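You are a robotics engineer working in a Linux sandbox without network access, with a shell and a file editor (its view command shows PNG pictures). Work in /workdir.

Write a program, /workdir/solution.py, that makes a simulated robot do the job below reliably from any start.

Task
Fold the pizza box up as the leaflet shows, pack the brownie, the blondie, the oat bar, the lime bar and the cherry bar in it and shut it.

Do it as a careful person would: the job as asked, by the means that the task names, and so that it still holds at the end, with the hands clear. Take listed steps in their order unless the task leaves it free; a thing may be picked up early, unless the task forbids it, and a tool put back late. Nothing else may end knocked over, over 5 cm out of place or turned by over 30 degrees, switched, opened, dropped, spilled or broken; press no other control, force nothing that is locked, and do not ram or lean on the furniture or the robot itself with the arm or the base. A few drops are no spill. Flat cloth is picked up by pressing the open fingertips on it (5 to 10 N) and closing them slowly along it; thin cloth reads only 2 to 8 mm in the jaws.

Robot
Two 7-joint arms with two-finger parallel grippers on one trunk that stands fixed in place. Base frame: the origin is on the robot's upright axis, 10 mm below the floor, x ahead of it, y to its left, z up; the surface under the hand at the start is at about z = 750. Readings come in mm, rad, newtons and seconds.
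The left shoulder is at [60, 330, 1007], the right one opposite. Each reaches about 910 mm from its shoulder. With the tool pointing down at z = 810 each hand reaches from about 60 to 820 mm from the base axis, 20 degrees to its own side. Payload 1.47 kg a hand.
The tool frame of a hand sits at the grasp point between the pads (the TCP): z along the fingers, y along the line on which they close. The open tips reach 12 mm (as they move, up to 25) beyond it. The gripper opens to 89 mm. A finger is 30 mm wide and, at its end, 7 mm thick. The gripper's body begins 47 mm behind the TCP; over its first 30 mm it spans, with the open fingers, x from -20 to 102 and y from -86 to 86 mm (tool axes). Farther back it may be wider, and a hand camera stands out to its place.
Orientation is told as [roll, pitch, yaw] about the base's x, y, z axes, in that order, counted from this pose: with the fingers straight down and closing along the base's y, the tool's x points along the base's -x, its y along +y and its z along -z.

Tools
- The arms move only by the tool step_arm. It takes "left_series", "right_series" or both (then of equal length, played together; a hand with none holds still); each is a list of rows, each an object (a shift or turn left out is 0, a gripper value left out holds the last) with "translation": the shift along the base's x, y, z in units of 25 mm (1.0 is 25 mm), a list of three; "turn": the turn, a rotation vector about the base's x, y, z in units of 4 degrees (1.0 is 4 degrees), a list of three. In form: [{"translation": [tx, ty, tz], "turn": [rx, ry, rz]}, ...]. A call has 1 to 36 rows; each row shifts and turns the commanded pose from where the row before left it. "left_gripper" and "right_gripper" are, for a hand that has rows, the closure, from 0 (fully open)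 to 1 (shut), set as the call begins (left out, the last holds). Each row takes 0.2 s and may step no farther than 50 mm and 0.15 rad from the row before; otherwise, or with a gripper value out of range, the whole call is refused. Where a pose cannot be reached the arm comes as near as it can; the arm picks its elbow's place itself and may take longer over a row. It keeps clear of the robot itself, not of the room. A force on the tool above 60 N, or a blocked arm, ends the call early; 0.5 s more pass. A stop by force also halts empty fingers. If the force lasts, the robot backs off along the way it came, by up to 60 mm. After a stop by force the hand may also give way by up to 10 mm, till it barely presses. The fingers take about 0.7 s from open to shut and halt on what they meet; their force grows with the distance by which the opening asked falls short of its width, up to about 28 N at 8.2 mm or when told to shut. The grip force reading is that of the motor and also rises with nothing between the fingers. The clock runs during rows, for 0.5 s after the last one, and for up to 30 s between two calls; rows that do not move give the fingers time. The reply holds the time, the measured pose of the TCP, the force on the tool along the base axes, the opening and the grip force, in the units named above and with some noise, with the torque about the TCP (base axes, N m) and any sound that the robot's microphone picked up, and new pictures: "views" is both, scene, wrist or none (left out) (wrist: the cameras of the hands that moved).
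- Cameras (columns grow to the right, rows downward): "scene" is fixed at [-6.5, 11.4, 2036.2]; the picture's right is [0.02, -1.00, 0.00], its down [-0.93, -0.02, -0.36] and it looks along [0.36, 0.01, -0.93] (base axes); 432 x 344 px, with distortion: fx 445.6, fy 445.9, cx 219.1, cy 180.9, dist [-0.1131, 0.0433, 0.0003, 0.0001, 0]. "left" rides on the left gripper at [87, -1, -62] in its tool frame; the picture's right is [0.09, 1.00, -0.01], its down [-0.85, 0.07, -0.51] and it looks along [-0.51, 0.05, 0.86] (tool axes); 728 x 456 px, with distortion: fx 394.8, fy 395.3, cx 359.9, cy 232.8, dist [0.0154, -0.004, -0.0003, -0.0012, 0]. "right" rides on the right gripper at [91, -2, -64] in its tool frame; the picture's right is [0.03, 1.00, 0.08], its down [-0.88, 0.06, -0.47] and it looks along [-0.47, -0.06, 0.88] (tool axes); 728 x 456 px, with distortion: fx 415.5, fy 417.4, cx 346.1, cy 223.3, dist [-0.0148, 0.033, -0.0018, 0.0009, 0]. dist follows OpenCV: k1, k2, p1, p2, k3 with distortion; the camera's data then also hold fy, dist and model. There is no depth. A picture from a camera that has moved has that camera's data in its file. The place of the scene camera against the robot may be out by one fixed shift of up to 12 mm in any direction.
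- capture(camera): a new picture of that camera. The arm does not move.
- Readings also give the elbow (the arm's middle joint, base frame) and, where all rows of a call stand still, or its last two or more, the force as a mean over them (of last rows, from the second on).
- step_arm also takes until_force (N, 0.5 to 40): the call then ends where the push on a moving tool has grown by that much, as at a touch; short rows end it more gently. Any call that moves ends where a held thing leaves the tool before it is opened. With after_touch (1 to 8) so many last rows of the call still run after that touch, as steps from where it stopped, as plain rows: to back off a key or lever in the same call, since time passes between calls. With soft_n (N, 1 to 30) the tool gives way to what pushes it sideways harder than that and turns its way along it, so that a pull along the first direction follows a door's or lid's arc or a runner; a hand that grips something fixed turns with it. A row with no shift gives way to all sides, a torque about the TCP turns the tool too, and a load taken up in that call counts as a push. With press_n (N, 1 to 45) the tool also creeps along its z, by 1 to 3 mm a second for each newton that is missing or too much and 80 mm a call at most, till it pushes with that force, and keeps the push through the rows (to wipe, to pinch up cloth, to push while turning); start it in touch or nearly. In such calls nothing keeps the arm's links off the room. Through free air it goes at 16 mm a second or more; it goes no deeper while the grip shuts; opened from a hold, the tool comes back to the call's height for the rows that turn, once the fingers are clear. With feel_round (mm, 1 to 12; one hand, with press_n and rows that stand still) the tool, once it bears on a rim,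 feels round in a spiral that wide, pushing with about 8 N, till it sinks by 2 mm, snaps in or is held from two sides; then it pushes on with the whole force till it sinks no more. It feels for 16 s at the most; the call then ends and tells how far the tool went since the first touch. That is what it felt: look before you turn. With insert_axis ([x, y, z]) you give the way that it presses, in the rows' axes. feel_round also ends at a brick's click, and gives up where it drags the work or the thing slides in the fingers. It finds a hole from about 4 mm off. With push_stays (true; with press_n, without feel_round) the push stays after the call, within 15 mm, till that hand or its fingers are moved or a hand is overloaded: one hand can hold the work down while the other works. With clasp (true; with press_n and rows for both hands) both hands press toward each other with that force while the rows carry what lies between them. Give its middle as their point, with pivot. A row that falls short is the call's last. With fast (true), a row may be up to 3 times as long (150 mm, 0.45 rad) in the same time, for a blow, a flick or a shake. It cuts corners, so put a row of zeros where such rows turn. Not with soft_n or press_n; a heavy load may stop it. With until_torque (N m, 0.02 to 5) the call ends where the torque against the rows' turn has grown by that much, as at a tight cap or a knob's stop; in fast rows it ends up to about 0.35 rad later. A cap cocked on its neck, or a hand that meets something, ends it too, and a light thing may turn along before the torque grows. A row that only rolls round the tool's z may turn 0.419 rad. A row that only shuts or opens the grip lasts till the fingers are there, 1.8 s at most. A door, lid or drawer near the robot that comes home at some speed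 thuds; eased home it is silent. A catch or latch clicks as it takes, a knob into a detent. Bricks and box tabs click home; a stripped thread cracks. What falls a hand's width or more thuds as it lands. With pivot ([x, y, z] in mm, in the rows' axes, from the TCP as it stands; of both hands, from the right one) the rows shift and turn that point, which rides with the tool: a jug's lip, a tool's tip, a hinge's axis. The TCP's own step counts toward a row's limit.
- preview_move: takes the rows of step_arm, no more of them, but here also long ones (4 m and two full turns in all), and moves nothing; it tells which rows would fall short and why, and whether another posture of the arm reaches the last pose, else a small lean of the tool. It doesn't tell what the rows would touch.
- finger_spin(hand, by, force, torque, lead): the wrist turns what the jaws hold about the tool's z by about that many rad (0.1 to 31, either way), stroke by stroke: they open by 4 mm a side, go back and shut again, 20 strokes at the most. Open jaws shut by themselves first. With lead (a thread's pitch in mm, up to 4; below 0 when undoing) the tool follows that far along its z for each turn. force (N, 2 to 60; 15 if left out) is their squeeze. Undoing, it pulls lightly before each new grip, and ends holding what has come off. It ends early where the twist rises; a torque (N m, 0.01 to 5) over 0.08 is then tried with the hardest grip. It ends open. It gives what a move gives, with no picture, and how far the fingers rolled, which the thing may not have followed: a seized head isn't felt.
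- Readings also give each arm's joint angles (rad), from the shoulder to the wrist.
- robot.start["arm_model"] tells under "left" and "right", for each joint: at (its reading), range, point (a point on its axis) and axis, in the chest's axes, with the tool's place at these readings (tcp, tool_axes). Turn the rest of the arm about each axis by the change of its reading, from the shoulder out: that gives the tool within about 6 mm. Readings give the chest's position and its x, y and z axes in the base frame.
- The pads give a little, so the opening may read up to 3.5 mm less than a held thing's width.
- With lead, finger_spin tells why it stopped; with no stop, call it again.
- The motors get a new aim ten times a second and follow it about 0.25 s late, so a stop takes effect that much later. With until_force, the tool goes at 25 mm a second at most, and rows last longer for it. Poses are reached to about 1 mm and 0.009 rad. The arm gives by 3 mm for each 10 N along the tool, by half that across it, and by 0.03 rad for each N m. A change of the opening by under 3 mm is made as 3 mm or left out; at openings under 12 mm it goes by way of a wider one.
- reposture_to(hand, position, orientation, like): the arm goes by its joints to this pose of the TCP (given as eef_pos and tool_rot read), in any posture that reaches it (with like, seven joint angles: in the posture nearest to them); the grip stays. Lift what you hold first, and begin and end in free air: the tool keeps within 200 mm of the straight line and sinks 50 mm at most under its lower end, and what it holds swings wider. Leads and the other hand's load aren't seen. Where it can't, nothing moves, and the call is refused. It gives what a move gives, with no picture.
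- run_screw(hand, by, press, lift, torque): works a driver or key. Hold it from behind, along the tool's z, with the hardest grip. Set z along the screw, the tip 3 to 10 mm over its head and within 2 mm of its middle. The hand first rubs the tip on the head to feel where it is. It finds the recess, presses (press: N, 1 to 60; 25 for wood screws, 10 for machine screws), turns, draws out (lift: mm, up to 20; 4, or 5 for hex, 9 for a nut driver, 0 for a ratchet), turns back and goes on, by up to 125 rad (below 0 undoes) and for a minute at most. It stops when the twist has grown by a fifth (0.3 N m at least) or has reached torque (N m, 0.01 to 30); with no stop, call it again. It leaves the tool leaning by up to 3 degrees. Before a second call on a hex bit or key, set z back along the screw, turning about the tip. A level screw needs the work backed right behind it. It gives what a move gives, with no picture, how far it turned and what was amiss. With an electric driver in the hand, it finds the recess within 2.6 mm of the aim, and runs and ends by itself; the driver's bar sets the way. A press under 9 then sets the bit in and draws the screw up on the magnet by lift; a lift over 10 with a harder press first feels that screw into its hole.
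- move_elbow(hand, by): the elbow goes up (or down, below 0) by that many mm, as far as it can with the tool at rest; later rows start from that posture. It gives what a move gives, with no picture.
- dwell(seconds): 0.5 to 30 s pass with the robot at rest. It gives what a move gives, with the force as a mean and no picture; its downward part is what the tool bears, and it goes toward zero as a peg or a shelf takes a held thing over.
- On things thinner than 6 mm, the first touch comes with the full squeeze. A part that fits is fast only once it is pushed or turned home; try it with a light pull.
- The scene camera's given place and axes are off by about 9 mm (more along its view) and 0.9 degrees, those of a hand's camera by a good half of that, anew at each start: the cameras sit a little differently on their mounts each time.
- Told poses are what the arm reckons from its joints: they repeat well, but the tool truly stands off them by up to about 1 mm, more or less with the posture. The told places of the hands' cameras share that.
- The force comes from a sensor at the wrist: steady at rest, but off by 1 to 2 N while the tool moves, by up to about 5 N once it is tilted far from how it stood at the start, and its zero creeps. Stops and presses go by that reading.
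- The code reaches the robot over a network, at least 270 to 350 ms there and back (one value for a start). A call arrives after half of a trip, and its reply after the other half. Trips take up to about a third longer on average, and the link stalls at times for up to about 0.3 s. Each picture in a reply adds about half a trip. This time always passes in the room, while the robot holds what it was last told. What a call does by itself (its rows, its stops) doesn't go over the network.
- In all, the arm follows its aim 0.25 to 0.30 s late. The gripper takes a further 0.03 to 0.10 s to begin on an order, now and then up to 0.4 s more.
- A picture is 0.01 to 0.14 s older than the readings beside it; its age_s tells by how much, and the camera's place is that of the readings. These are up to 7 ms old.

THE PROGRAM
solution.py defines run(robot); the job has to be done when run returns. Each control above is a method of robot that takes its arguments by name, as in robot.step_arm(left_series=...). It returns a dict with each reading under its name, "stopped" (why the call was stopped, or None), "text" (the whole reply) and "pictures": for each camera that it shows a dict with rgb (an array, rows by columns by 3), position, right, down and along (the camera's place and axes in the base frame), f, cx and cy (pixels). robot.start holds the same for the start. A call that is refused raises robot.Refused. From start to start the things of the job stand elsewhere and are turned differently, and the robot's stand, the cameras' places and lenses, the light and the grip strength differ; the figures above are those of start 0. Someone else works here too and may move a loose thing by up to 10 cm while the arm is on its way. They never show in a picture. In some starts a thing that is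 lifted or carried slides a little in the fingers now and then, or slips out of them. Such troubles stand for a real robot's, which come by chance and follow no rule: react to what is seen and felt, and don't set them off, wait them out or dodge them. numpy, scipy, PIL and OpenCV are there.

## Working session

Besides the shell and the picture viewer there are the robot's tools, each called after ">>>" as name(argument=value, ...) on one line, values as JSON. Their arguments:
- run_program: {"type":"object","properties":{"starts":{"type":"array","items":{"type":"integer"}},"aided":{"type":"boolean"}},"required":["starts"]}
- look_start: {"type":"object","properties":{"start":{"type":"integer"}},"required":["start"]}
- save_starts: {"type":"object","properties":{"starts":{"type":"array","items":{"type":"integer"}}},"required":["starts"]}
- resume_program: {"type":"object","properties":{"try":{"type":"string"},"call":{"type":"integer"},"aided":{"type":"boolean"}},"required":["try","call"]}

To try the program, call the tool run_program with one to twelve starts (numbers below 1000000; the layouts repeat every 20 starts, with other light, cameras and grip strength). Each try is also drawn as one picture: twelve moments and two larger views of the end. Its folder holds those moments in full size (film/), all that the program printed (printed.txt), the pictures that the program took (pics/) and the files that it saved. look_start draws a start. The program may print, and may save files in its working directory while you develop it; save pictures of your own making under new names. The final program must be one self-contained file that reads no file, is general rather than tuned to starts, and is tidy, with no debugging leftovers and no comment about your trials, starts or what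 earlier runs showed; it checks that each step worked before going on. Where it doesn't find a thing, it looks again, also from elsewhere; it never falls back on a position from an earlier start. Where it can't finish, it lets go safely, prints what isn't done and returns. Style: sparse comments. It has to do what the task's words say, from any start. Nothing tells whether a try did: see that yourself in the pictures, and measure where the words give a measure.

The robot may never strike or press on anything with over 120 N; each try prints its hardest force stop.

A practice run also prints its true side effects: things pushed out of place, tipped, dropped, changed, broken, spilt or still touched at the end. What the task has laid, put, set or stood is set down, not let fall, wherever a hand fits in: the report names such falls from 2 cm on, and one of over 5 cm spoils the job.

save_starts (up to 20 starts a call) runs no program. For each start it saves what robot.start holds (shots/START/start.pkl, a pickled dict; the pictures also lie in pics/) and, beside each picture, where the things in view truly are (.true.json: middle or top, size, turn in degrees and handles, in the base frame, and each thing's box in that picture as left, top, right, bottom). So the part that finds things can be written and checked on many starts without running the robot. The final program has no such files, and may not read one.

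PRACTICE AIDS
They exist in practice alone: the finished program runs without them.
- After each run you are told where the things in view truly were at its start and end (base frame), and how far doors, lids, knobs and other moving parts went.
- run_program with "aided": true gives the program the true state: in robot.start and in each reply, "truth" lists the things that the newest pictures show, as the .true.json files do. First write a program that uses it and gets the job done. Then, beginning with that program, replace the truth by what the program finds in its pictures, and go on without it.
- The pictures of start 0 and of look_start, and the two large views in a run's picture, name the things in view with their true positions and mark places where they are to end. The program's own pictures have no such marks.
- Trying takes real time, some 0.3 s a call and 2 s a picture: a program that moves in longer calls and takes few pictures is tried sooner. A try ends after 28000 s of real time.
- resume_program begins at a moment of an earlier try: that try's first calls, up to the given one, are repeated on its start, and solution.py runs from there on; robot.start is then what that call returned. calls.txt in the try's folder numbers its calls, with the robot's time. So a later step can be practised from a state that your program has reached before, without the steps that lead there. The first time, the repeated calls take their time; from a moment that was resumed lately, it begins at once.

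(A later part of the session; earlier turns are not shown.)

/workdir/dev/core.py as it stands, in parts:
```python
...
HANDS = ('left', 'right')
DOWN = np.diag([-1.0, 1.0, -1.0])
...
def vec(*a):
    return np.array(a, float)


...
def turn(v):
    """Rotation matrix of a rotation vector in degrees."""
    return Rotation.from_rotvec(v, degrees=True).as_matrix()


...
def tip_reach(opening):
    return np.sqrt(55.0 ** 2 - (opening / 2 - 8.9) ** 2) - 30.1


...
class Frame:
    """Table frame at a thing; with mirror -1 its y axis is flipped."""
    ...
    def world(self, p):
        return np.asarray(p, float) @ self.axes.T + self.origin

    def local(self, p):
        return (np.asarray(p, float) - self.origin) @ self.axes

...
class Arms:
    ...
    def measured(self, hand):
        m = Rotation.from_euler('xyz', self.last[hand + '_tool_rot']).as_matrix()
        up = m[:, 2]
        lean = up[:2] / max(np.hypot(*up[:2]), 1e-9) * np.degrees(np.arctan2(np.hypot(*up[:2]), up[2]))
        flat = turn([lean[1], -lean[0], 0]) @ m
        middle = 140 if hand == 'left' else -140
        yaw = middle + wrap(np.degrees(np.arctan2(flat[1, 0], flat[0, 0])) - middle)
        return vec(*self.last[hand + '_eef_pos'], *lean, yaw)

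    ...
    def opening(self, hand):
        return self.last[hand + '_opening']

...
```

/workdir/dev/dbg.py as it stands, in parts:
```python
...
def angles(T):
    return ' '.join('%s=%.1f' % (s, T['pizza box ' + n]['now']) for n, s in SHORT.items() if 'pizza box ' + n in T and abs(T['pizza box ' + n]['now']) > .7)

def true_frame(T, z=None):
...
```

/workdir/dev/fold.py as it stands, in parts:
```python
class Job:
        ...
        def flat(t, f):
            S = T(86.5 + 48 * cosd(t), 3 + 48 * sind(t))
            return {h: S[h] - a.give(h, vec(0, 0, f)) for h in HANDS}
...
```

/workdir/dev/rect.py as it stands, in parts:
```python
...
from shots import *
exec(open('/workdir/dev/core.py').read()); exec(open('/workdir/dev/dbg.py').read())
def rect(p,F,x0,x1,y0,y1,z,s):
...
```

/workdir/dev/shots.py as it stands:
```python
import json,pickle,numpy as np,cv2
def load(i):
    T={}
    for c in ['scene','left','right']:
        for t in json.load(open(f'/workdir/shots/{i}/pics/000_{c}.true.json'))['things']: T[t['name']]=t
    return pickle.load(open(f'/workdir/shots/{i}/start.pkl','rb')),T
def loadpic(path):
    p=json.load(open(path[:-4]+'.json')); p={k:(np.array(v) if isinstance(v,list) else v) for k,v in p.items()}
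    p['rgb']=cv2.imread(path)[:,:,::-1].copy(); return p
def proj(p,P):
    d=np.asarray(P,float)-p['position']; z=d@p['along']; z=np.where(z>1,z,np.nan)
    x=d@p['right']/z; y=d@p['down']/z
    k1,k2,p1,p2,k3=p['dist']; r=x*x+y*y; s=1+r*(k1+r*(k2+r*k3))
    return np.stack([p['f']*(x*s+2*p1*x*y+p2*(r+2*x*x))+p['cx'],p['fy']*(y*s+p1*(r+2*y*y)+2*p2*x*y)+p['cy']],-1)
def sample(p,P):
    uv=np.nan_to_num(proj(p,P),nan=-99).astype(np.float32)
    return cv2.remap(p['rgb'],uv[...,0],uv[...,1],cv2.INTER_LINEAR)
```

View /workdir/v/b.png

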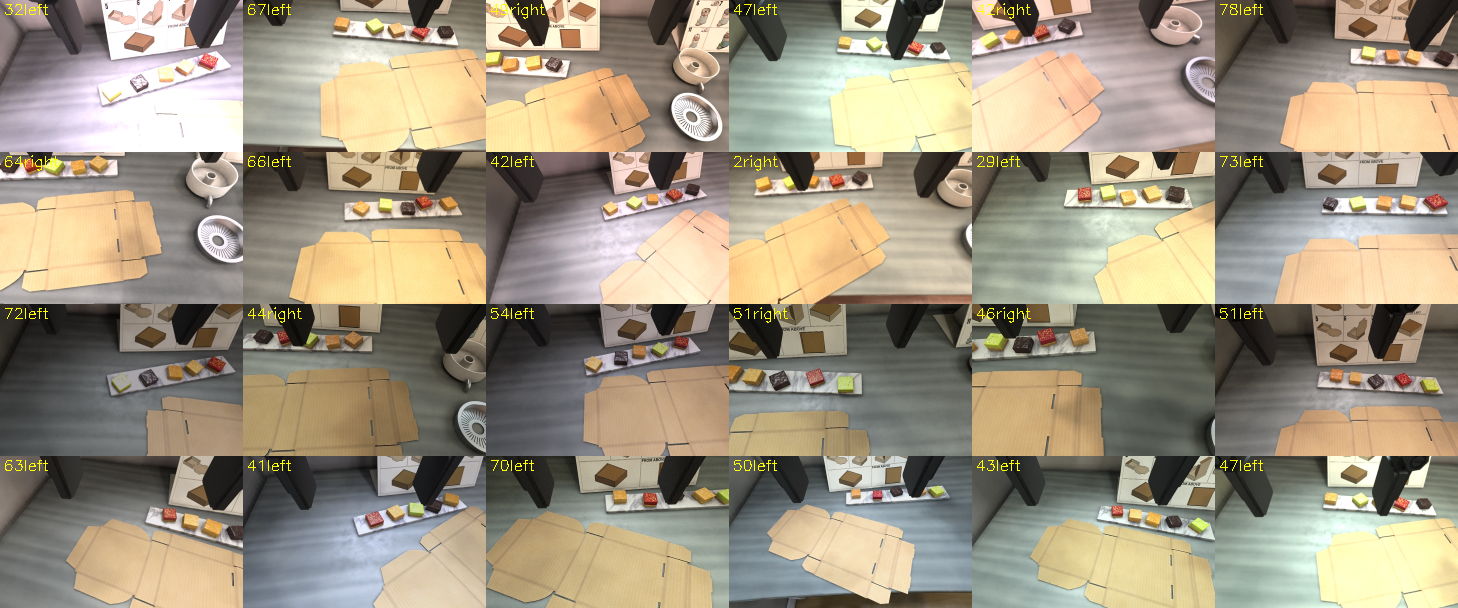

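```bash
cd /workdir && python3 - <<'EOF'
import cv2,numpy as np
def crop(f,x,y,w=150,h=100):
    im=cv2.imread(f)[::-1,::-1]; return cv2.resize(im[y:y+h,x:x+w],None,fx=3.2,fy=3.2,interpolation=cv2.INTER_NEAREST)
a=[crop('runs/069_start32/pics/008_right.png',210,160),crop('runs/069_start32/pics/008_right.png',470,190),crop('runs/069_start32/pics/004_right.png',90,290)]
b=[crop('runs/069_start32/pics/008_left.png',180,300),crop('runs/069_start26/pics/008_right.png',170,270),crop('runs/069_start26/pics/008_right.png',430,290)]
cv2.imwrite('v/b.png',np.vstack([np.hstack(a),np.hstack(b)]))
EOF
```

```text
(no output)
```

View /workdir/v/b.png

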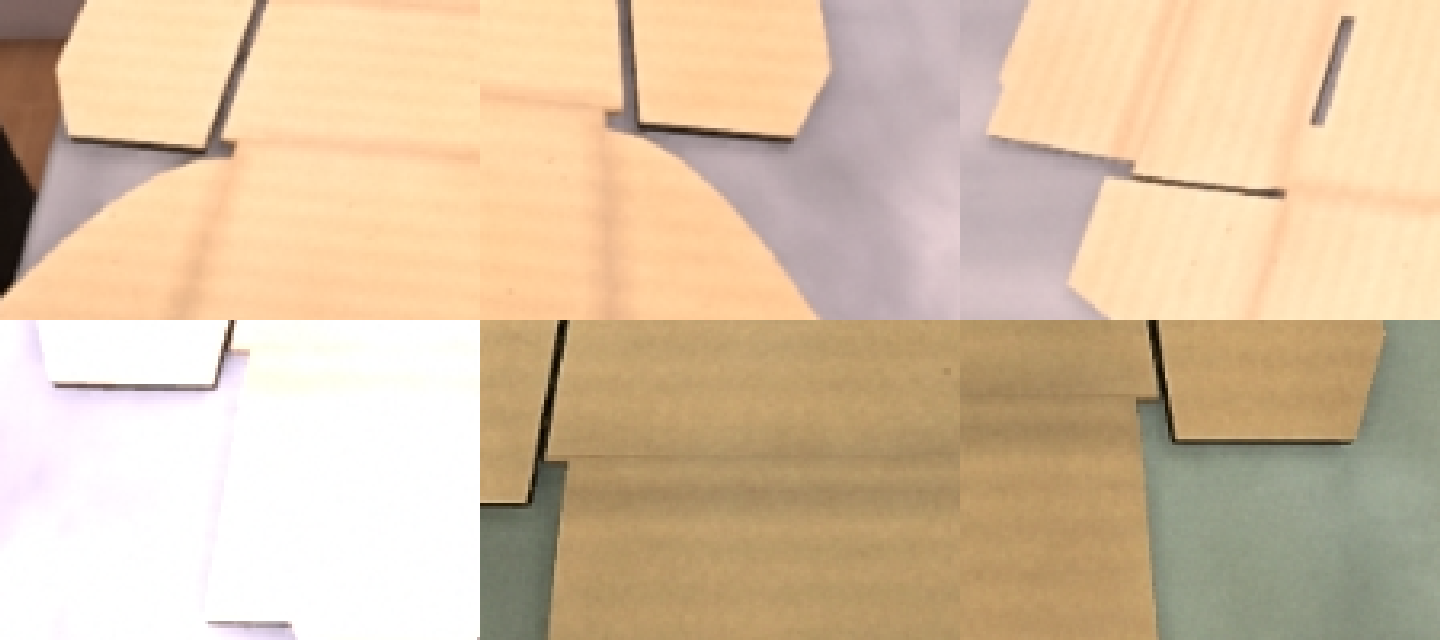

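```bash
cd /workdir && cat > dev/model.py <<'EOF'


# The box's frame: x away from the robot, y toward the lid, z up from the table. Outlines are those of the flat blank.
CARD = 3.0
SIDE_X, FLOOR_Y, EAR_Y, WALL = 86.5, 91.5, 88.0, 48.0
TOP_Y, INNER_Y, LID_Y, FLAP_Y, WING_X = -139.5, -146.2, 139.7, 313.0, 81.7


def both_halves(half):
    return half + [(-x, y) for x, y in half[::-1]]


def panels():
    """name: (parent, a point of the hinge, the way from it into the panel, outline)"""
    result = {
        'floor': (None, (0, 0), (0, 1), both_halves([(SIDE_X, -FLOOR_Y), (SIDE_X, FLOOR_Y)])),
        'front': ('floor', (0, -FLOOR_Y), (0, -1), both_halves([(88, TOP_Y), (88, -FLOOR_Y)])),
        'top': ('front', (0, TOP_Y), (0, -1), both_halves([(84, INNER_Y), (84, TOP_Y)])),
        'inner': ('top', (0, INNER_Y), (0, -1),
                  both_halves([(30, -192), (32, -195), (63, -195), (65, -192), (81, -192), (84, INNER_Y)])),
        'back': ('floor', (0, FLOOR_Y), (0, 1), both_halves([(86.5, FLOOR_Y), (86.5, LID_Y)])),
        'lid': ('back', (0, LID_Y), (0, 1), both_halves([(WING_X, LID_Y), (WING_X, FLAP_Y)])),
        'flap': ('lid', (0, FLAP_Y), (0, 1), both_halves([(78, FLAP_Y), (70, 352)]))}
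    for s, at in ((-1, 'near'), (1, 'far')):
        for name, parent, hinge, way, outline in (
                ('side', 'floor', (SIDE_X, 0), (1, 0), [(SIDE_X, -EAR_Y), (134.5, -EAR_Y), (134.5, EAR_Y), (SIDE_X, EAR_Y)]),
                ('front ear', at + ' side', (0, -EAR_Y), (0, -1),
                 [(90, -148), (118, -148), (132.5, -128), (132.5, -EAR_Y), (90, -EAR_Y)]),
                ('back ear', at + ' side', (0, EAR_Y), (0, 1),
                 [(90, EAR_Y), (132.5, EAR_Y), (132.5, 125), (118, 143), (90, 143)]),
                ('wing', 'lid', (WING_X, 0), (1, 0), [(WING_X, 145), (121.7, 200), (121.7, 295), (WING_X, 310)])):
            result[f'{at} {name}'] = (parent, (s * hinge[0], hinge[1]), (s * way[0], way[1]),
                                      [(s * x, y) for x, y in outline[::s]])
    return result


PANELS = panels()


def rim(outline, spacing):
    """Points along a counterclockwise outline and the outward directions there."""
    points, outward = [], []
    for a, b in zip(outline, np.roll(outline, -1, 0)):
        length = np.linalg.norm(b - a)
        count = int(round(length / spacing))
        points += [a + (b - a) * (i + 0.5) / count for i in range(count)]
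        outward += [vec(b[1] - a[1], a[0] - b[0]) / length] * count
    return np.reshape(points, (-1, 2)), np.reshape(outward, (-1, 2))


def folded(folds):
    """For each panel the rotation and shift that take it from the flat blank to its place at these fold angles."""
    places = {None: (np.eye(3), np.zeros(3))}
    for name, (parent, hinge, way, _) in PANELS.items():
        spin, shift = places[parent]
        bend, hinge = turn(vec(way[1], -way[0], 0) * folds.get(name, 0)), vec(*hinge, CARD / 2)
        places[name] = (spin @ bend, spin @ (hinge - bend @ hinge) + shift)
    return [np.array([places[name][i] for name in PANELS]) for i in (0, 1)]


def lifted(points, z):
    points = np.asarray(points, float)
    return np.concatenate([points, np.full_like(points[..., :1], z)], -1)


def unit(v):
    return v / np.maximum(np.linalg.norm(v, axis=-1, keepdims=True), 1e-9)
EOF
cat > dev/view.py <<'EOF'


def sample(image, uv):
    uv = np.nan_to_num(uv, nan=-9.0).astype(np.float32)
    return cv2.remap(image, uv[..., 0], uv[..., 1], cv2.INTER_LINEAR, borderMode=cv2.BORDER_REPLICATE)


def robot_balls(reading, camera):
    """Balls [x, y, z, radius] that cover the arms."""
    balls = []
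    for hand in HANDS:
        axes = Rotation.from_euler('xyz', reading[hand + '_tool_rot']).as_matrix() @ DOWN
        opening = reading[hand + '_opening']
        parts = [(0, s * (opening / 2 + out), tip_reach(opening) - back, radius) for s in (-1, 1)
                 for out, back, radius in ((0, 6, 18), (2, 25, 19), (5, 45, 22), (10, 65, 26))]
        if hand != camera:
            parts += [(0, 0, -85, 60), (50, 0, -80, 30), (95, 0, -75, 40), (0, 0, -150, 60), (0, 0, -230, 80)]
        parts = np.array(parts)
        balls += list(np.c_[parts[:, :3] @ axes.T + reading[hand + '_eef_pos'], parts[:, 3]])
        if camera == 'scene':
            balls += list(np.linspace(balls[-1] + vec(0, 0, 60, 0), vec(*reading[hand + '_elbow'], 80), 6))
    return np.array(balls)


class View:
    def __init__(self, camera, reading, mount):
        self.camera, self.picture = camera, reading['pictures'][camera]
        self.rgb = cv2.GaussianBlur(np.asarray(self.picture['rgb'], np.float32), (0, 0), 0.6)
        self.warmth = self.rgb @ np.float32([1, 0, -0.8])
        self.balls = robot_balls(reading, camera)
        self.correct(mount)

    def correct(self, mount):
        """Applies the shift and turn by which the camera sits off its given place."""
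        axes = np.array([self.picture[k] for k in ('right', 'down', 'along')])
        self.position, self.axes = self.picture['position'] + mount[:3] @ axes, turn(mount[3:]) @ axes

    def project(self, points):
        p = self.picture
        d = (points - self.position) @ self.axes.T
        x, y = (np.clip(d[..., i] / np.maximum(d[..., 2], 5), -50, 50) for i in (0, 1))
        k1, k2, p1, p2, k3 = p['dist']
        r = np.minimum(x * x + y * y, 1.5)
        s = 1 + r * (k1 + r * (k2 + r * k3)) + 2 * (p1 * y + p2 * x) * (r < 1.5)
        return np.stack([p['f'] * (x * s + p2 * r) + p['cx'], p['fy'] * (y * s + p1 * r) + p['cy']], -1)

    def scale(self, points):
        """Pixels per mm."""
        return self.picture['f'] / np.maximum((points - self.position) @ self.axes[2], 5)

    def shows(self, points):
        uv = self.project(points)
        seen = np.all((uv > 4) & (uv < vec(*self.warmth.shape[::-1]) - 5), -1)
        rays, distance = unit(points - self.position), np.linalg.norm(points - self.position, axis=-1)
        for ball in self.balls:
            centre = ball[:3] - self.position
            along = rays @ centre
            seen &= (along < 0) | (along > distance) | (centre @ centre - along ** 2 > ball[3] ** 2)
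        return seen

    def edges(self, uv, normals, reach):
        """Where the card ends along each normal, within reach pixels, and how sharply."""
        steps = np.linspace(-1, 1, 41) * reach[:, None]
        gap = np.maximum(1, reach / 15)[:, None]
        inner, outer = (sample(self.warmth, uv[:, None] + normals[:, None] * (steps + d)[..., None]) for d in (-gap, gap))
        best = (np.arange(len(uv)), np.argmax(inner - outer, 1))
        return uv + normals * steps[best][:, None], (inner - outer)[best] * (best[1] % 40 > 0)


class Outline:
    """The edges of the box that stand against the background in one view."""

    def __init__(self, view, frame, folds, spacing=5.0):
        self.view = view
        self.mask = np.zeros(view.warmth.shape, np.uint8)
        parts = []
        for i, (spin, shift, panel) in enumerate(zip(*folded(folds), PANELS.values())):
            face = CARD * ((frame.local(view.position) - shift) @ spin[:, 2] > CARD / 2)
            corners = view.project(frame.world(lifted(panel[3], face) @ spin.T + shift))
            cv2.fillPoly(self.mask, [np.int32(corners * 8)], 255, shift=3)
            points, outward = rim(np.array(panel[3], float), spacing)
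            parts.append(np.c_[lifted(points, face), lifted(outward, 0), np.full(len(points), i)])
        parts = np.vstack(parts)
        self.flat, self.panel = parts[:, :3], parts[:, 6].astype(int)
        points = self.points(frame, folds)
        uv = view.project(points)
        out, along = (view.project(self.points(frame, folds, d)) - uv for d in (parts[:, 3:6], np.cross((0, 0, 1), parts[:, 3:6])))
        normals = unit(along[:, ::-1] * (1, -1))
        width = np.sum(out * normals, 1)
        self.normals = normals * np.sign(width)[:, None]
        covered = sample(self.mask, uv[:, None] + self.normals[:, None] * vec(2.5, 4)[:, None]).max(1) > 64
        self.keep(view.shows(points) & ~covered & (np.abs(width) > 0.15 * view.scale(points)))

    def keep(self, which):
        self.flat, self.panel, self.normals = self.flat[which], self.panel[which], self.normals[which]

    def points(self, frame, folds, off=0.0):
        spins, shifts = folded(folds)
        return frame.world(np.einsum('nij,nj->ni', spins[self.panel], self.flat + off) + shifts[self.panel])

    def measure(self, frame, folds, reach):
        points = self.points(frame, folds)
        self.found, strength = self.view.edges(self.view.project(points), self.normals,
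                                               np.maximum(2.5, reach * self.view.scale(points)))
        self.sharp = strength > 12

    def misses(self, frame, folds):
        return np.sum((self.view.project(self.points(frame, folds)) - self.found) * self.normals, 1)
EOF
cat > dev/lab.py <<'EOF'
import sys,pickle,glob,time; sys.path.insert(0,'/workdir/dev')
from shots import load
import os
for _f in ('core','dbg','model','view','see','bars'):
    if os.path.exists(f'/workdir/dev/{_f}.py'): exec(compile(open(f'/workdir/dev/{_f}.py').read(),_f,'exec'))
def recs(path): return pickle.load(open(path+'/rec.pkl','rb'))
def tru(r): return {t['name']:t for t in r.get('truth') or []}
EOF
cat > /tmp/t1.py <<'EOF'
exec(open('/workdir/dev/lab.py').read())
R=recs('/workdir/runs/069_start26'); F=true_frame(tru(R[0]))
views=[View(c,r,np.zeros(6)) for r in R[:4] for c in r['pictures'] if c!='scene']
x=np.r_[F.origin[:2],F.yaw,np.zeros(12)]
def setx(x):
    for v in views: v.correct(x[3:9] if v.camera=='left' else x[9:15])
    return Frame(x[0],x[1],F.origin[2]-.4,x[2],F.mirror)
for reach in (15,8,4,2,2):
    G=setx(x); O=[Outline(v,G,{}) for v in views]
    for o in O: o.measure(G,{},reach)
    def res(x):
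        G=setx(x); return np.concatenate([o.misses(G,{})[o.sharp] for o in O])
    s=least_squares(res,x,loss='cauchy',f_scale=max(.4,reach/5)); x=s.x
    print(reach,np.median(np.abs(s.fun)),np.round(x,2).tolist())
G=setx(x)
S=4
X,Y=np.meshgrid(np.arange(0,145,1/S),np.arange(-205,362,1/S),indexing='ij')
acc=0;wt=0
for v in views:
  for sg in (1,-1):
    P=G.world(np.stack([sg*X,Y,0*X+3],-1)); w=v.shows(P)*v.scale(P)**4
    im=sample(v.warmth,v.project(P)); 
    acc=acc+im*w; wt=wt+w
m=acc/wt; np.save('/tmp/m.npy',m)
lo,hi=np.median(m[-8:]),np.median(m[:200,100:-100])
im=np.uint8(np.clip((m-lo)/(hi-lo)*180+40,0,255))
c=max(cv2.findContours(np.uint8(m>(lo+hi)/2),cv2.RETR_LIST,cv2.CHAIN_APPROX_NONE)[0],key=len)
print([(round(p[1]/S,1).item(),round(p[0]/S-205,1).item()) for p in cv2.approxPolyDP(c,1.3,True)[:,0]])
cv2.imwrite('/workdir/v/b.png',np.vstack([im[:,:1134],im[:,1134:2268]]))
EOF
python3 /tmp/t1.py
```

```text
15 0.43169855044959704 [459.62, -27.46, -0.56, -1.62, 1.74, 3.31, 0.11, -0.01, 0.48, 0.96, 1.1, -0.21, 0.0, -0.35, -0.49]
8 0.35327117135692215 [459.68, -27.21, -0.57, -1.65, 1.9, 3.28, 0.08, -0.02, 0.5, 1.03, 1.67, -0.19, -0.08, -0.34, -0.53]
4 0.312186282929208 [459.67, -27.13, -0.57, -1.62, 1.77, 3.33, 0.09, -0.01, 0.49, 1.08, 1.82, -0.28, -0.1, -0.33, -0.54]
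2 0.3098236027123765 [459.67, -27.14, -0.58, -1.51, 1.62, 3.42, 0.11, -0.0, 0.49, 1.06, 1.9, -0.32, -0.11, -0.34, -0.53]
2 0.28177831948726306 [459.68, -27.13, -0.58, -1.52, 1.59, 3.45, 0.11, -0.0, 0.49, 1.08, 1.95, -0.35, -0.11, -0.33, -0.54]
[(32.2, -194.8), (62.8, -194.8), (65.5, -192.0), (80.5, -191.8), (81.0, -190.0), (83.2, -154.2), (83.2, -142.5), (84.2, -140.2), (87.0, -140.0), (87.8, -138.8), (88.0, -97.8), (86.5, -93.0), (86.5, -90.8), (87.2, -89.2), (88.2, -88.8), (89.2, -89.0), (90.0, -90.5), (90.0, -146.8), (90.5, -147.5), (122.2, -147.5), (124.0, -145.2), (132.5, -128.0), (132.5, -90.0), (134.2, -87.2), (134.5, -82.8), (134.2, 85.2), (133.8, 87.8), (132.2, 90.8), (132.2, 123.2), (123.2, 141.8), (122.0, 143.2), (90.8, 143.2), (89.8, 141.0), (89.8, 91.0), (89.5, 90.0), (88.2, 89.0), (87.0, 90.0), (86.2, 92.0), (86.2, 137.2), (85.8, 139.5), (83.2, 140.8), (82.0, 143.0), (82.0, 144.8), (83.0, 146.5), (89.5, 148.0), (96.0, 152.0), (105.5, 161.8), (113.5, 174.0), (121.2, 189.5), (121.5, 221.0), (121.0, 289.5), (119.2, 290.8), (83.5, 304.8), (82.2, 306.0), (81.8, 311.5), (80.5, 312.5), (77.2, 312.8), (75.8, 314.5), (65.2, 350.5), (64.5, 351.2), (0.0, 351.5), (0.0, -191.8), (29.2, -191.8), (30.0, -192.0)]
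```

```bash
cd /workdir && python3 - <<'EOF'
import re
s=open('dev/model.py').read()
s=s.replace("both_halves([(88, TOP_Y), (88, -FLOOR_Y)])","both_halves([(88, TOP_Y), (88, -98), (SIDE_X, -FLOOR_Y)])")
s=s.replace("both_halves([(84, INNER_Y), (84, TOP_Y)])","both_halves([(83.5, INNER_Y), (83.5, TOP_Y)])")
s=s.replace("(32, -195), (63, -195), (65, -192), (81, -192), (84, INNER_Y)","(32, -195), (63, -195), (65, -192), (81, -192), (83.5, INNER_Y)")
s=s.replace("[(86.5, FLOOR_Y), (86.5, LID_Y)]","[(SIDE_X, FLOOR_Y), (SIDE_X, LID_Y)]")
s=s.replace("[(78, FLAP_Y), (70, 352)]","[(76.3, FLAP_Y), (65, 351.5)]")
s=s.replace("[(90, -148), (118, -148), (132.5, -128)","[(90, -147.7), (122.5, -147.7), (132.5, -128)")
s=s.replace("(132.5, 125), (118, 143), (90, 143)]","(132.5, 123.2), (122.5, 143.3), (90, 143.3)]")
s=s.replace("[(WING_X, 145), (121.7, 200), (121.7, 295), (WING_X, 310)]","\n                 [(WING_X, 146.3), (89.5, 148), (96, 152), (105.5, 161.8), (113.5, 174), (121.4, 189.5), (121.4, 290),\n                  (WING_X, 305.5)]").replace("(1, 0), \n","(1, 0),\n")
s=s.replace('''def folded(folds):
    """For each panel the rotation and shift that take it from the flat blank to its place at these fold angles."""
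    places =''','''@lru_cache(64)
def folded(*folds):
    """For each panel the rotation and shift from the flat blank to its place at these (panel, angle) folds."""
    folds, places = dict(folds),''')
open('dev/model.py','w').write(s)
s=open('dev/view.py').read().replace("folded(folds)","folded(*folds.items())"); open('dev/view.py','w').write(s)
s=open('dev/core.py').read().replace("import cv2\n","from functools import lru_cache\n\nimport cv2\n",1)
s=s.replace("    return Rotation.from_rotvec(v, degrees=True).as_matrix()","    return cv2.Rodrigues(np.radians(np.asarray(v, float)))[0]")
open('dev/core.py','w').write(s)
EOF
cat > dev/see.py <<'EOF'


CELL = 4.0
TABLE = np.stack(np.meshgrid(np.arange(100, 950, CELL), np.arange(-800, 800, CELL), indexing='ij'), -1)


def from_above(views, images, points, unseen=0.0):
    """The mean of the views' images at these points."""
    seen = np.array([view.shows(points) for view in views])
    values = np.array([sample(image, view.project(points)) for view, image in zip(views, images)])
    return np.float32(np.where(seen.any(0), (values * seen).sum(0) / np.maximum(seen.sum(0), 1), unseen))


def stamp(polygons, frame, size=231):
    """Polygons of a frame, drawn about its origin in cells of the table."""
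    image = np.zeros((size, size), np.float32)
    for polygon in polygons:
        cells = np.asarray(polygon)[:, :2] @ frame.axes[:2, :2].T / CELL + size // 2
        cv2.fillPoly(image, [np.int32(cells[:, ::-1] * 8)], 1.0, shift=3)
    return image


def guess_box(views, z, folds):
    """The likeliest frame of the box, from the shape of what has the card's colour."""
    images = []
    for view in views:
        red, blue = view.rgb[..., 0], view.rgb[..., 2]
        tint = (red - blue) / (red + blue + 20)
        images.append(np.clip((tint - np.percentile(tint, 25)) / 0.18, 0, 1) - 0.5)
    polygons = [lifted(panel[3], CARD) @ spin.T + shift
                for spin, shift, panel in zip(*folded(*folds.items()), PANELS.values())]
    card = from_above(views, images, lifted(TABLE, z + np.vstack(polygons)[:, 2].mean()))
    options = []
    for yaw in range(-90, 90, 3):
        for mirror in (1, -1):
            inside = stamp(polygons, Frame(0, 0, 0, yaw, mirror))
            around = cv2.dilate(inside, np.ones((13, 13))) - inside
            score = cv2.filter2D(card, -1, inside / inside.sum() - around / around.sum(), borderType=cv2.BORDER_CONSTANT)
            options.append((score.max(), *TABLE.reshape(-1, 2)[score.argmax()], z, yaw, mirror))
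    return Frame(*max(options)[1:])


def fit_box(views, frame, folds, free=(), reach=12.0, mounts=None, level=False):
    """Fits the box's place and its free fold angles to the views; also the cameras' mounts and the table's level, if
    asked. Returns the frame, the folds and the outlines, with the points marked that lie on an edge."""
    cameras = sorted(mounts or ())

    def unpack(x):
        for i, camera in enumerate(cameras):
            mounts[camera] = x[4 + len(free) + 6 * i:][:6]
        for view in views if mounts else ():
            view.correct(mounts[view.camera])
        return Frame(*x[:4], frame.mirror), {**folds, **dict(zip(free, x[4:]))}

    def residuals(x, scale):
        state = unpack(x)
        misses = np.concatenate([o.misses(*state)[o.sharp] for o in outlines])
        return np.r_[misses / np.hypot(misses, scale), (x - prior) / spread]

    prior = np.r_[frame.origin, frame.yaw, [folds.get(name, 0) for name in free], np.zeros(6 * len(cameras))]
    spread = np.r_[100, 100, 40 if level else 0.01, 40, [100] * len(free), [10, 10, 10, 1, 1, 1] * len(cameras)]
    x = np.concatenate([prior[:4 + len(free)]] + [mounts[camera] for camera in cameras])
    for span in (reach, reach, reach * 0.6, reach * 0.3, 2.0):
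        state = unpack(x)
        outlines = [Outline(view, *state) for view in views]
        for outline in outlines:
            outline.measure(*state, span)
        x = least_squares(residuals, x, args=(span * 0.5,), method='lm', ftol=1e-4).x
    state = unpack(x)
    for outline in outlines:
        outline.matched = outline.sharp & (np.abs(outline.misses(*state)) < 2)
    return *state, outlines
EOF
cat > /tmp/t2.py <<'EOF'
exec(open('/workdir/dev/lab.py').read())
for i in list(range(0,80,3))+[32]:
    s,T=load(i); F=true_frame(T)
    M={c:np.zeros(6) for c in s['pictures']}
    t=time.time(); views=[View(c,s,M[c]) for c in M]
    G=guess_box(views,740,{}); t1=time.time()-t
    H,_,O=fit_box(views,G,{},reach=25,mounts=M,level=True)
    print(i,F.local(G.origin)[:2],round(G.yaw-F.yaw),G.mirror==F.mirror,F.local(H.origin),round(H.yaw-F.yaw,1),[(len(o.matched),int(100*o.matched.mean())) for o in O if len(o.matched)],round(t1,1),round(time.time()-t-t1,1))
for n in (26,32):
    R=recs(f'/workdir/runs/069_start{n}'); F=true_frame(tru(R[0]))
    M={c:np.zeros(6) for c in R[0]['pictures']}
    views=[View(c,r,M[c]) for r in R[:4] for c in r['pictures']]; t=time.time()
    H,_,O=fit_box(views,guess_box(views[:3],740,{}),{},reach=25,mounts=M,level=True)
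    print(n,F.local(H.origin),round(H.yaw-F.yaw,1),[(len(o.matched),int(100*o.matched.mean()),round(np.median(np.abs(o.misses(H,{}))).item(),2)) for o in O],M,time.time()-t)
EOF
python3 /tmp/t2.py
```

```text
0 [-20.5 173.2] -6 False [-23.9 160.2  12.7] -3.3 [(221, 52), (49, 32), (148, 34)] 1.2 0.7
3 [-4.5 -3.6] 0 True [ 0.3 -5.3 -5.8] -0.0 [(233, 100), (106, 100), (240, 100)] 1.0 0.2
6 [-4.2 14.8] 0 True [ 3.  -3.8 -4.3] 0.2 [(283, 100), (87, 100), (138, 100)] 0.8 0.3
9 [ 14.6 -21.8] -1 True [ 6.2 -2.8 -0.3] 0.3 [(257, 100), (212, 100), (107, 100)] 1.0 0.2
12 [ 0.2 -2.5] 3 True [4.3 2.5 3. ] -0.4 [(217, 100), (175, 100), (104, 100)] 0.9 0.3
15 [-3.4  3.8] 1 True [0.1 1.1 7.7] 0.1 [(186, 98), (260, 100), (106, 100)] 0.8 0.2Traceback (most recent call last):
  File "/tmp/t2.py", line 7, in <module>
    H,_,O=fit_box(views,G,{},reach=25,mounts=M,level=True)
          ~~~~~~~^^^^^^^^^^^^^^^^^^^^^^^^^^^^^^^^^^^^^^^^^
  File "see", line 67, in fit_box
  File "view", line 103, in measure
  File "view", line 65, in edges
  File "view", line 65, in <genexpr>
  File "view", line 5, in sample
    t=time.time(); views=[View(c,s,M[c]) for c in M]
           ^^^^^^^^^^^^^^^^^^^^^^^^^^^^^^^^^^^^^^^^^
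cv2.error: OpenCV(4.12.0) /io/opencv/modules/imgproc/src/imgwarp.cpp:1703: error: (-215:Assertion failed) !_map1.empty() in function 'remap'
```

```bash
cd /workdir && python3 - <<'EOF'
s=open('dev/view.py').read()
s=s.replace('''    uv = np.nan_to_num(uv, nan=-9.0).astype(np.float32)
''','''    if not uv.size:
        return np.zeros(uv.shape[:-1] + image.shape[2:])
    uv = np.float32(uv)
''')
open('dev/view.py','w').write(s)
s=open('dev/see.py').read()
s=s.replace('def guess_box(views, z, folds):','def guess_box(views, z, mirror, folds):')
s=s.replace('''        for mirror in (1, -1):
            inside = stamp(polygons, Frame(0, 0, 0, yaw, mirror))
            around = cv2.dilate(inside, np.ones((13, 13))) - inside
            score = cv2.filter2D(card, -1, inside / inside.sum() - around / around.sum(), borderType=cv2.BORDER_CONSTANT)
            options.append((score.max(), *TABLE.reshape(-1, 2)[score.argmax()], z, yaw, mirror))
    return Frame(*max(options)[1:])''','''        inside = stamp(polygons, Frame(0, 0, 0, yaw, mirror))
        around = cv2.dilate(inside, np.ones((13, 13))) - inside
        score = cv2.filter2D(card, -1, inside / inside.sum() - around / around.sum(), borderType=cv2.BORDER_CONSTANT)
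        options.append((score.max(), *TABLE.reshape(-1, 2)[score.argmax()], z, yaw))
    return Frame(*max(options)[1:], mirror)''')
s+='''

def agreement(outlines):
    return sum(o.matched.sum() for o in outlines) / (sum(len(o.matched) for o in outlines) + 10)
'''
open('dev/see.py','w').write(s)
EOF
cat > /tmp/t2.py <<'EOF'
exec(open('/workdir/dev/lab.py').read())
def find(views):
    best=[]
    for m in (1,-1):
        M={v.camera:np.zeros(6) for v in views}
        for v in views: v.correct(M[v.camera])
        H,_,O=fit_box(views,guess_box(views,740,m,{}),{},reach=25,mounts=M,level=True)
        best.append((agreement(O),m,H,M,O))
    best.sort(key=lambda b:-b[0])
    for v in views: v.correct(best[0][3][v.camera])
    return best
for i in range(0,80):
    s,T=load(i); F=true_frame(T)
    b=find([View(c,s,np.zeros(6)) for c in s['pictures']]); H=b[0][2]
    if b[0][0]<.93 or b[1][0]>.6 or np.abs(F.local(H.origin)).max()>10: print(i,F.local(H.origin),round(H.yaw-F.yaw,1),round(b[0][0],2),round(b[1][0],2))
for n in (26,32):
    R=recs(f'/workdir/runs/069_start{n}'); F=true_frame(tru(R[0]))
    views=[View(c,r,np.zeros(6)) for r in R[:4] for c in r['pictures']]; t=time.time()
    _,_,H,M,O=find(views)[0]
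    print(n,F.local(H.origin),round(H.yaw-F.yaw,1),[(len(o.matched),int(100*o.matched.mean()),round(np.median(np.abs(o.misses(H,{}))).item(),2)) for o in O],M,time.time()-t)
EOF
python3 /tmp/t2.py
```

```text
0 [-38.2   5.4   3.4] -0.0 0.61 0.43
31 [  2.1 -11.7   7.8] -0.7 0.97 0.38
32 [10.  -4.4 -0.1] -0.1 0.8 0.3
26 [-0.4 -0.1 -3.6] -0.1 [(198, 100, 0.13), (204, 100, 0.28), (295, 100, 0.26), (139, 100, 0.31), (138, 99, 0.55), (241, 100, 0.3), (221, 99, 0.4), (187, 99, 0.22), (211, 99, 0.31)] {'scene': array([-1.8, -2.5, -5.2, -0.2, -0.6, -0. ]), 'right': array([ 1. ,  0.2,  2.7, -0. , -0.3, -0.5]), 'left': array([-1.1, -0.5,  7.2,  0.3,  0. ,  0.5])} 4.4091291427612305
32 [ 0.3 -0.4 -2.6] 0.1 [(226, 100, 0.15), (321, 100, 0.25), (169, 14, 1.57), (114, 93, 0.82), (103, 100, 0.37), (198, 97, 0.29), (193, 16, 1.17), (211, 98, 0.31), (205, 30, 0.59)] {'scene': array([ 6.7,  2.8,  5.9,  0.3, -0.4, -0.3]), 'right': array([ 0.6, -4.9, -5.8,  0.6,  0. ,  0.3]), 'left': array([ 2.7, -0.6, -1.8, -0.5,  0.2,  0.4])} 3.9788217544555664
```

```bash
cd /workdir && cat > /tmp/prep.py <<'EOF'
exec(open('/workdir/dev/lab.py').read())
out={}
for i in range(80):
    s,T=load(i); F=true_frame(T); F.origin[2]-=.3
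    M={c:np.zeros(6) for c in s['pictures']}
    for c in M:
        v=View(c,s,M[c]); x=np.zeros(6)
        for reach in (25,25,12,6,2):
            v.correct(x); o=Outline(v,F,{}); o.measure(F,{},reach)
            def res(x):
                v.correct(x); m=o.misses(F,{})[o.sharp]; return np.r_[m/np.hypot(m,reach/2),x/[10,10,10,1,1,1]]
            x=least_squares(res,x,method='lm').x
        M[c]=x
    out[i]=M
pickle.dump(out,open('/workdir/dev/mounts.pkl','wb'))
EOF
python3 /tmp/prep.py
cat >> dev/lab.py <<'EOF'
NAMES=('brownie','blondie','oat bar','lime bar','cherry bar')
def shot(i):
    s,T=load(i); F=true_frame(T); F.origin[2]-=.3; M=pickle.load(open('/workdir/dev/mounts.pkl','rb'))[i]
    for k in range(i%20,80,20):
        for n,t in load(k)[1].items(): T.setdefault(n,t)
    return [View(c,s,M[c]) for c in ('left','right','scene')],F,T
EOF
cat > /tmp/t3.py <<'EOF'
exec(open('/workdir/dev/lab.py').read())
rows=[]
for i in (32,47,72,49,50,42,9,64):
    V,F,T=shot(i); row=[]
    for n in NAMES:
        p=vec(*T[n]['centre'])
        for v in V[:2]:
            uv=v.project(p); im=cv2.getRectSubPix(v.picture['rgb'],(90,80),tuple(map(float,uv)))[::-1,::-1,::-1]
            row.append(im*v.shows(p[None])[0])
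    rows.append(np.hstack(row))
cv2.imwrite('/workdir/v/b.png',cv2.resize(np.vstack(rows),None,fx=1.6,fy=1.6,interpolation=cv2.INTER_CUBIC))
EOF
python3 /tmp/t3.py
```

```text
(no output)
```

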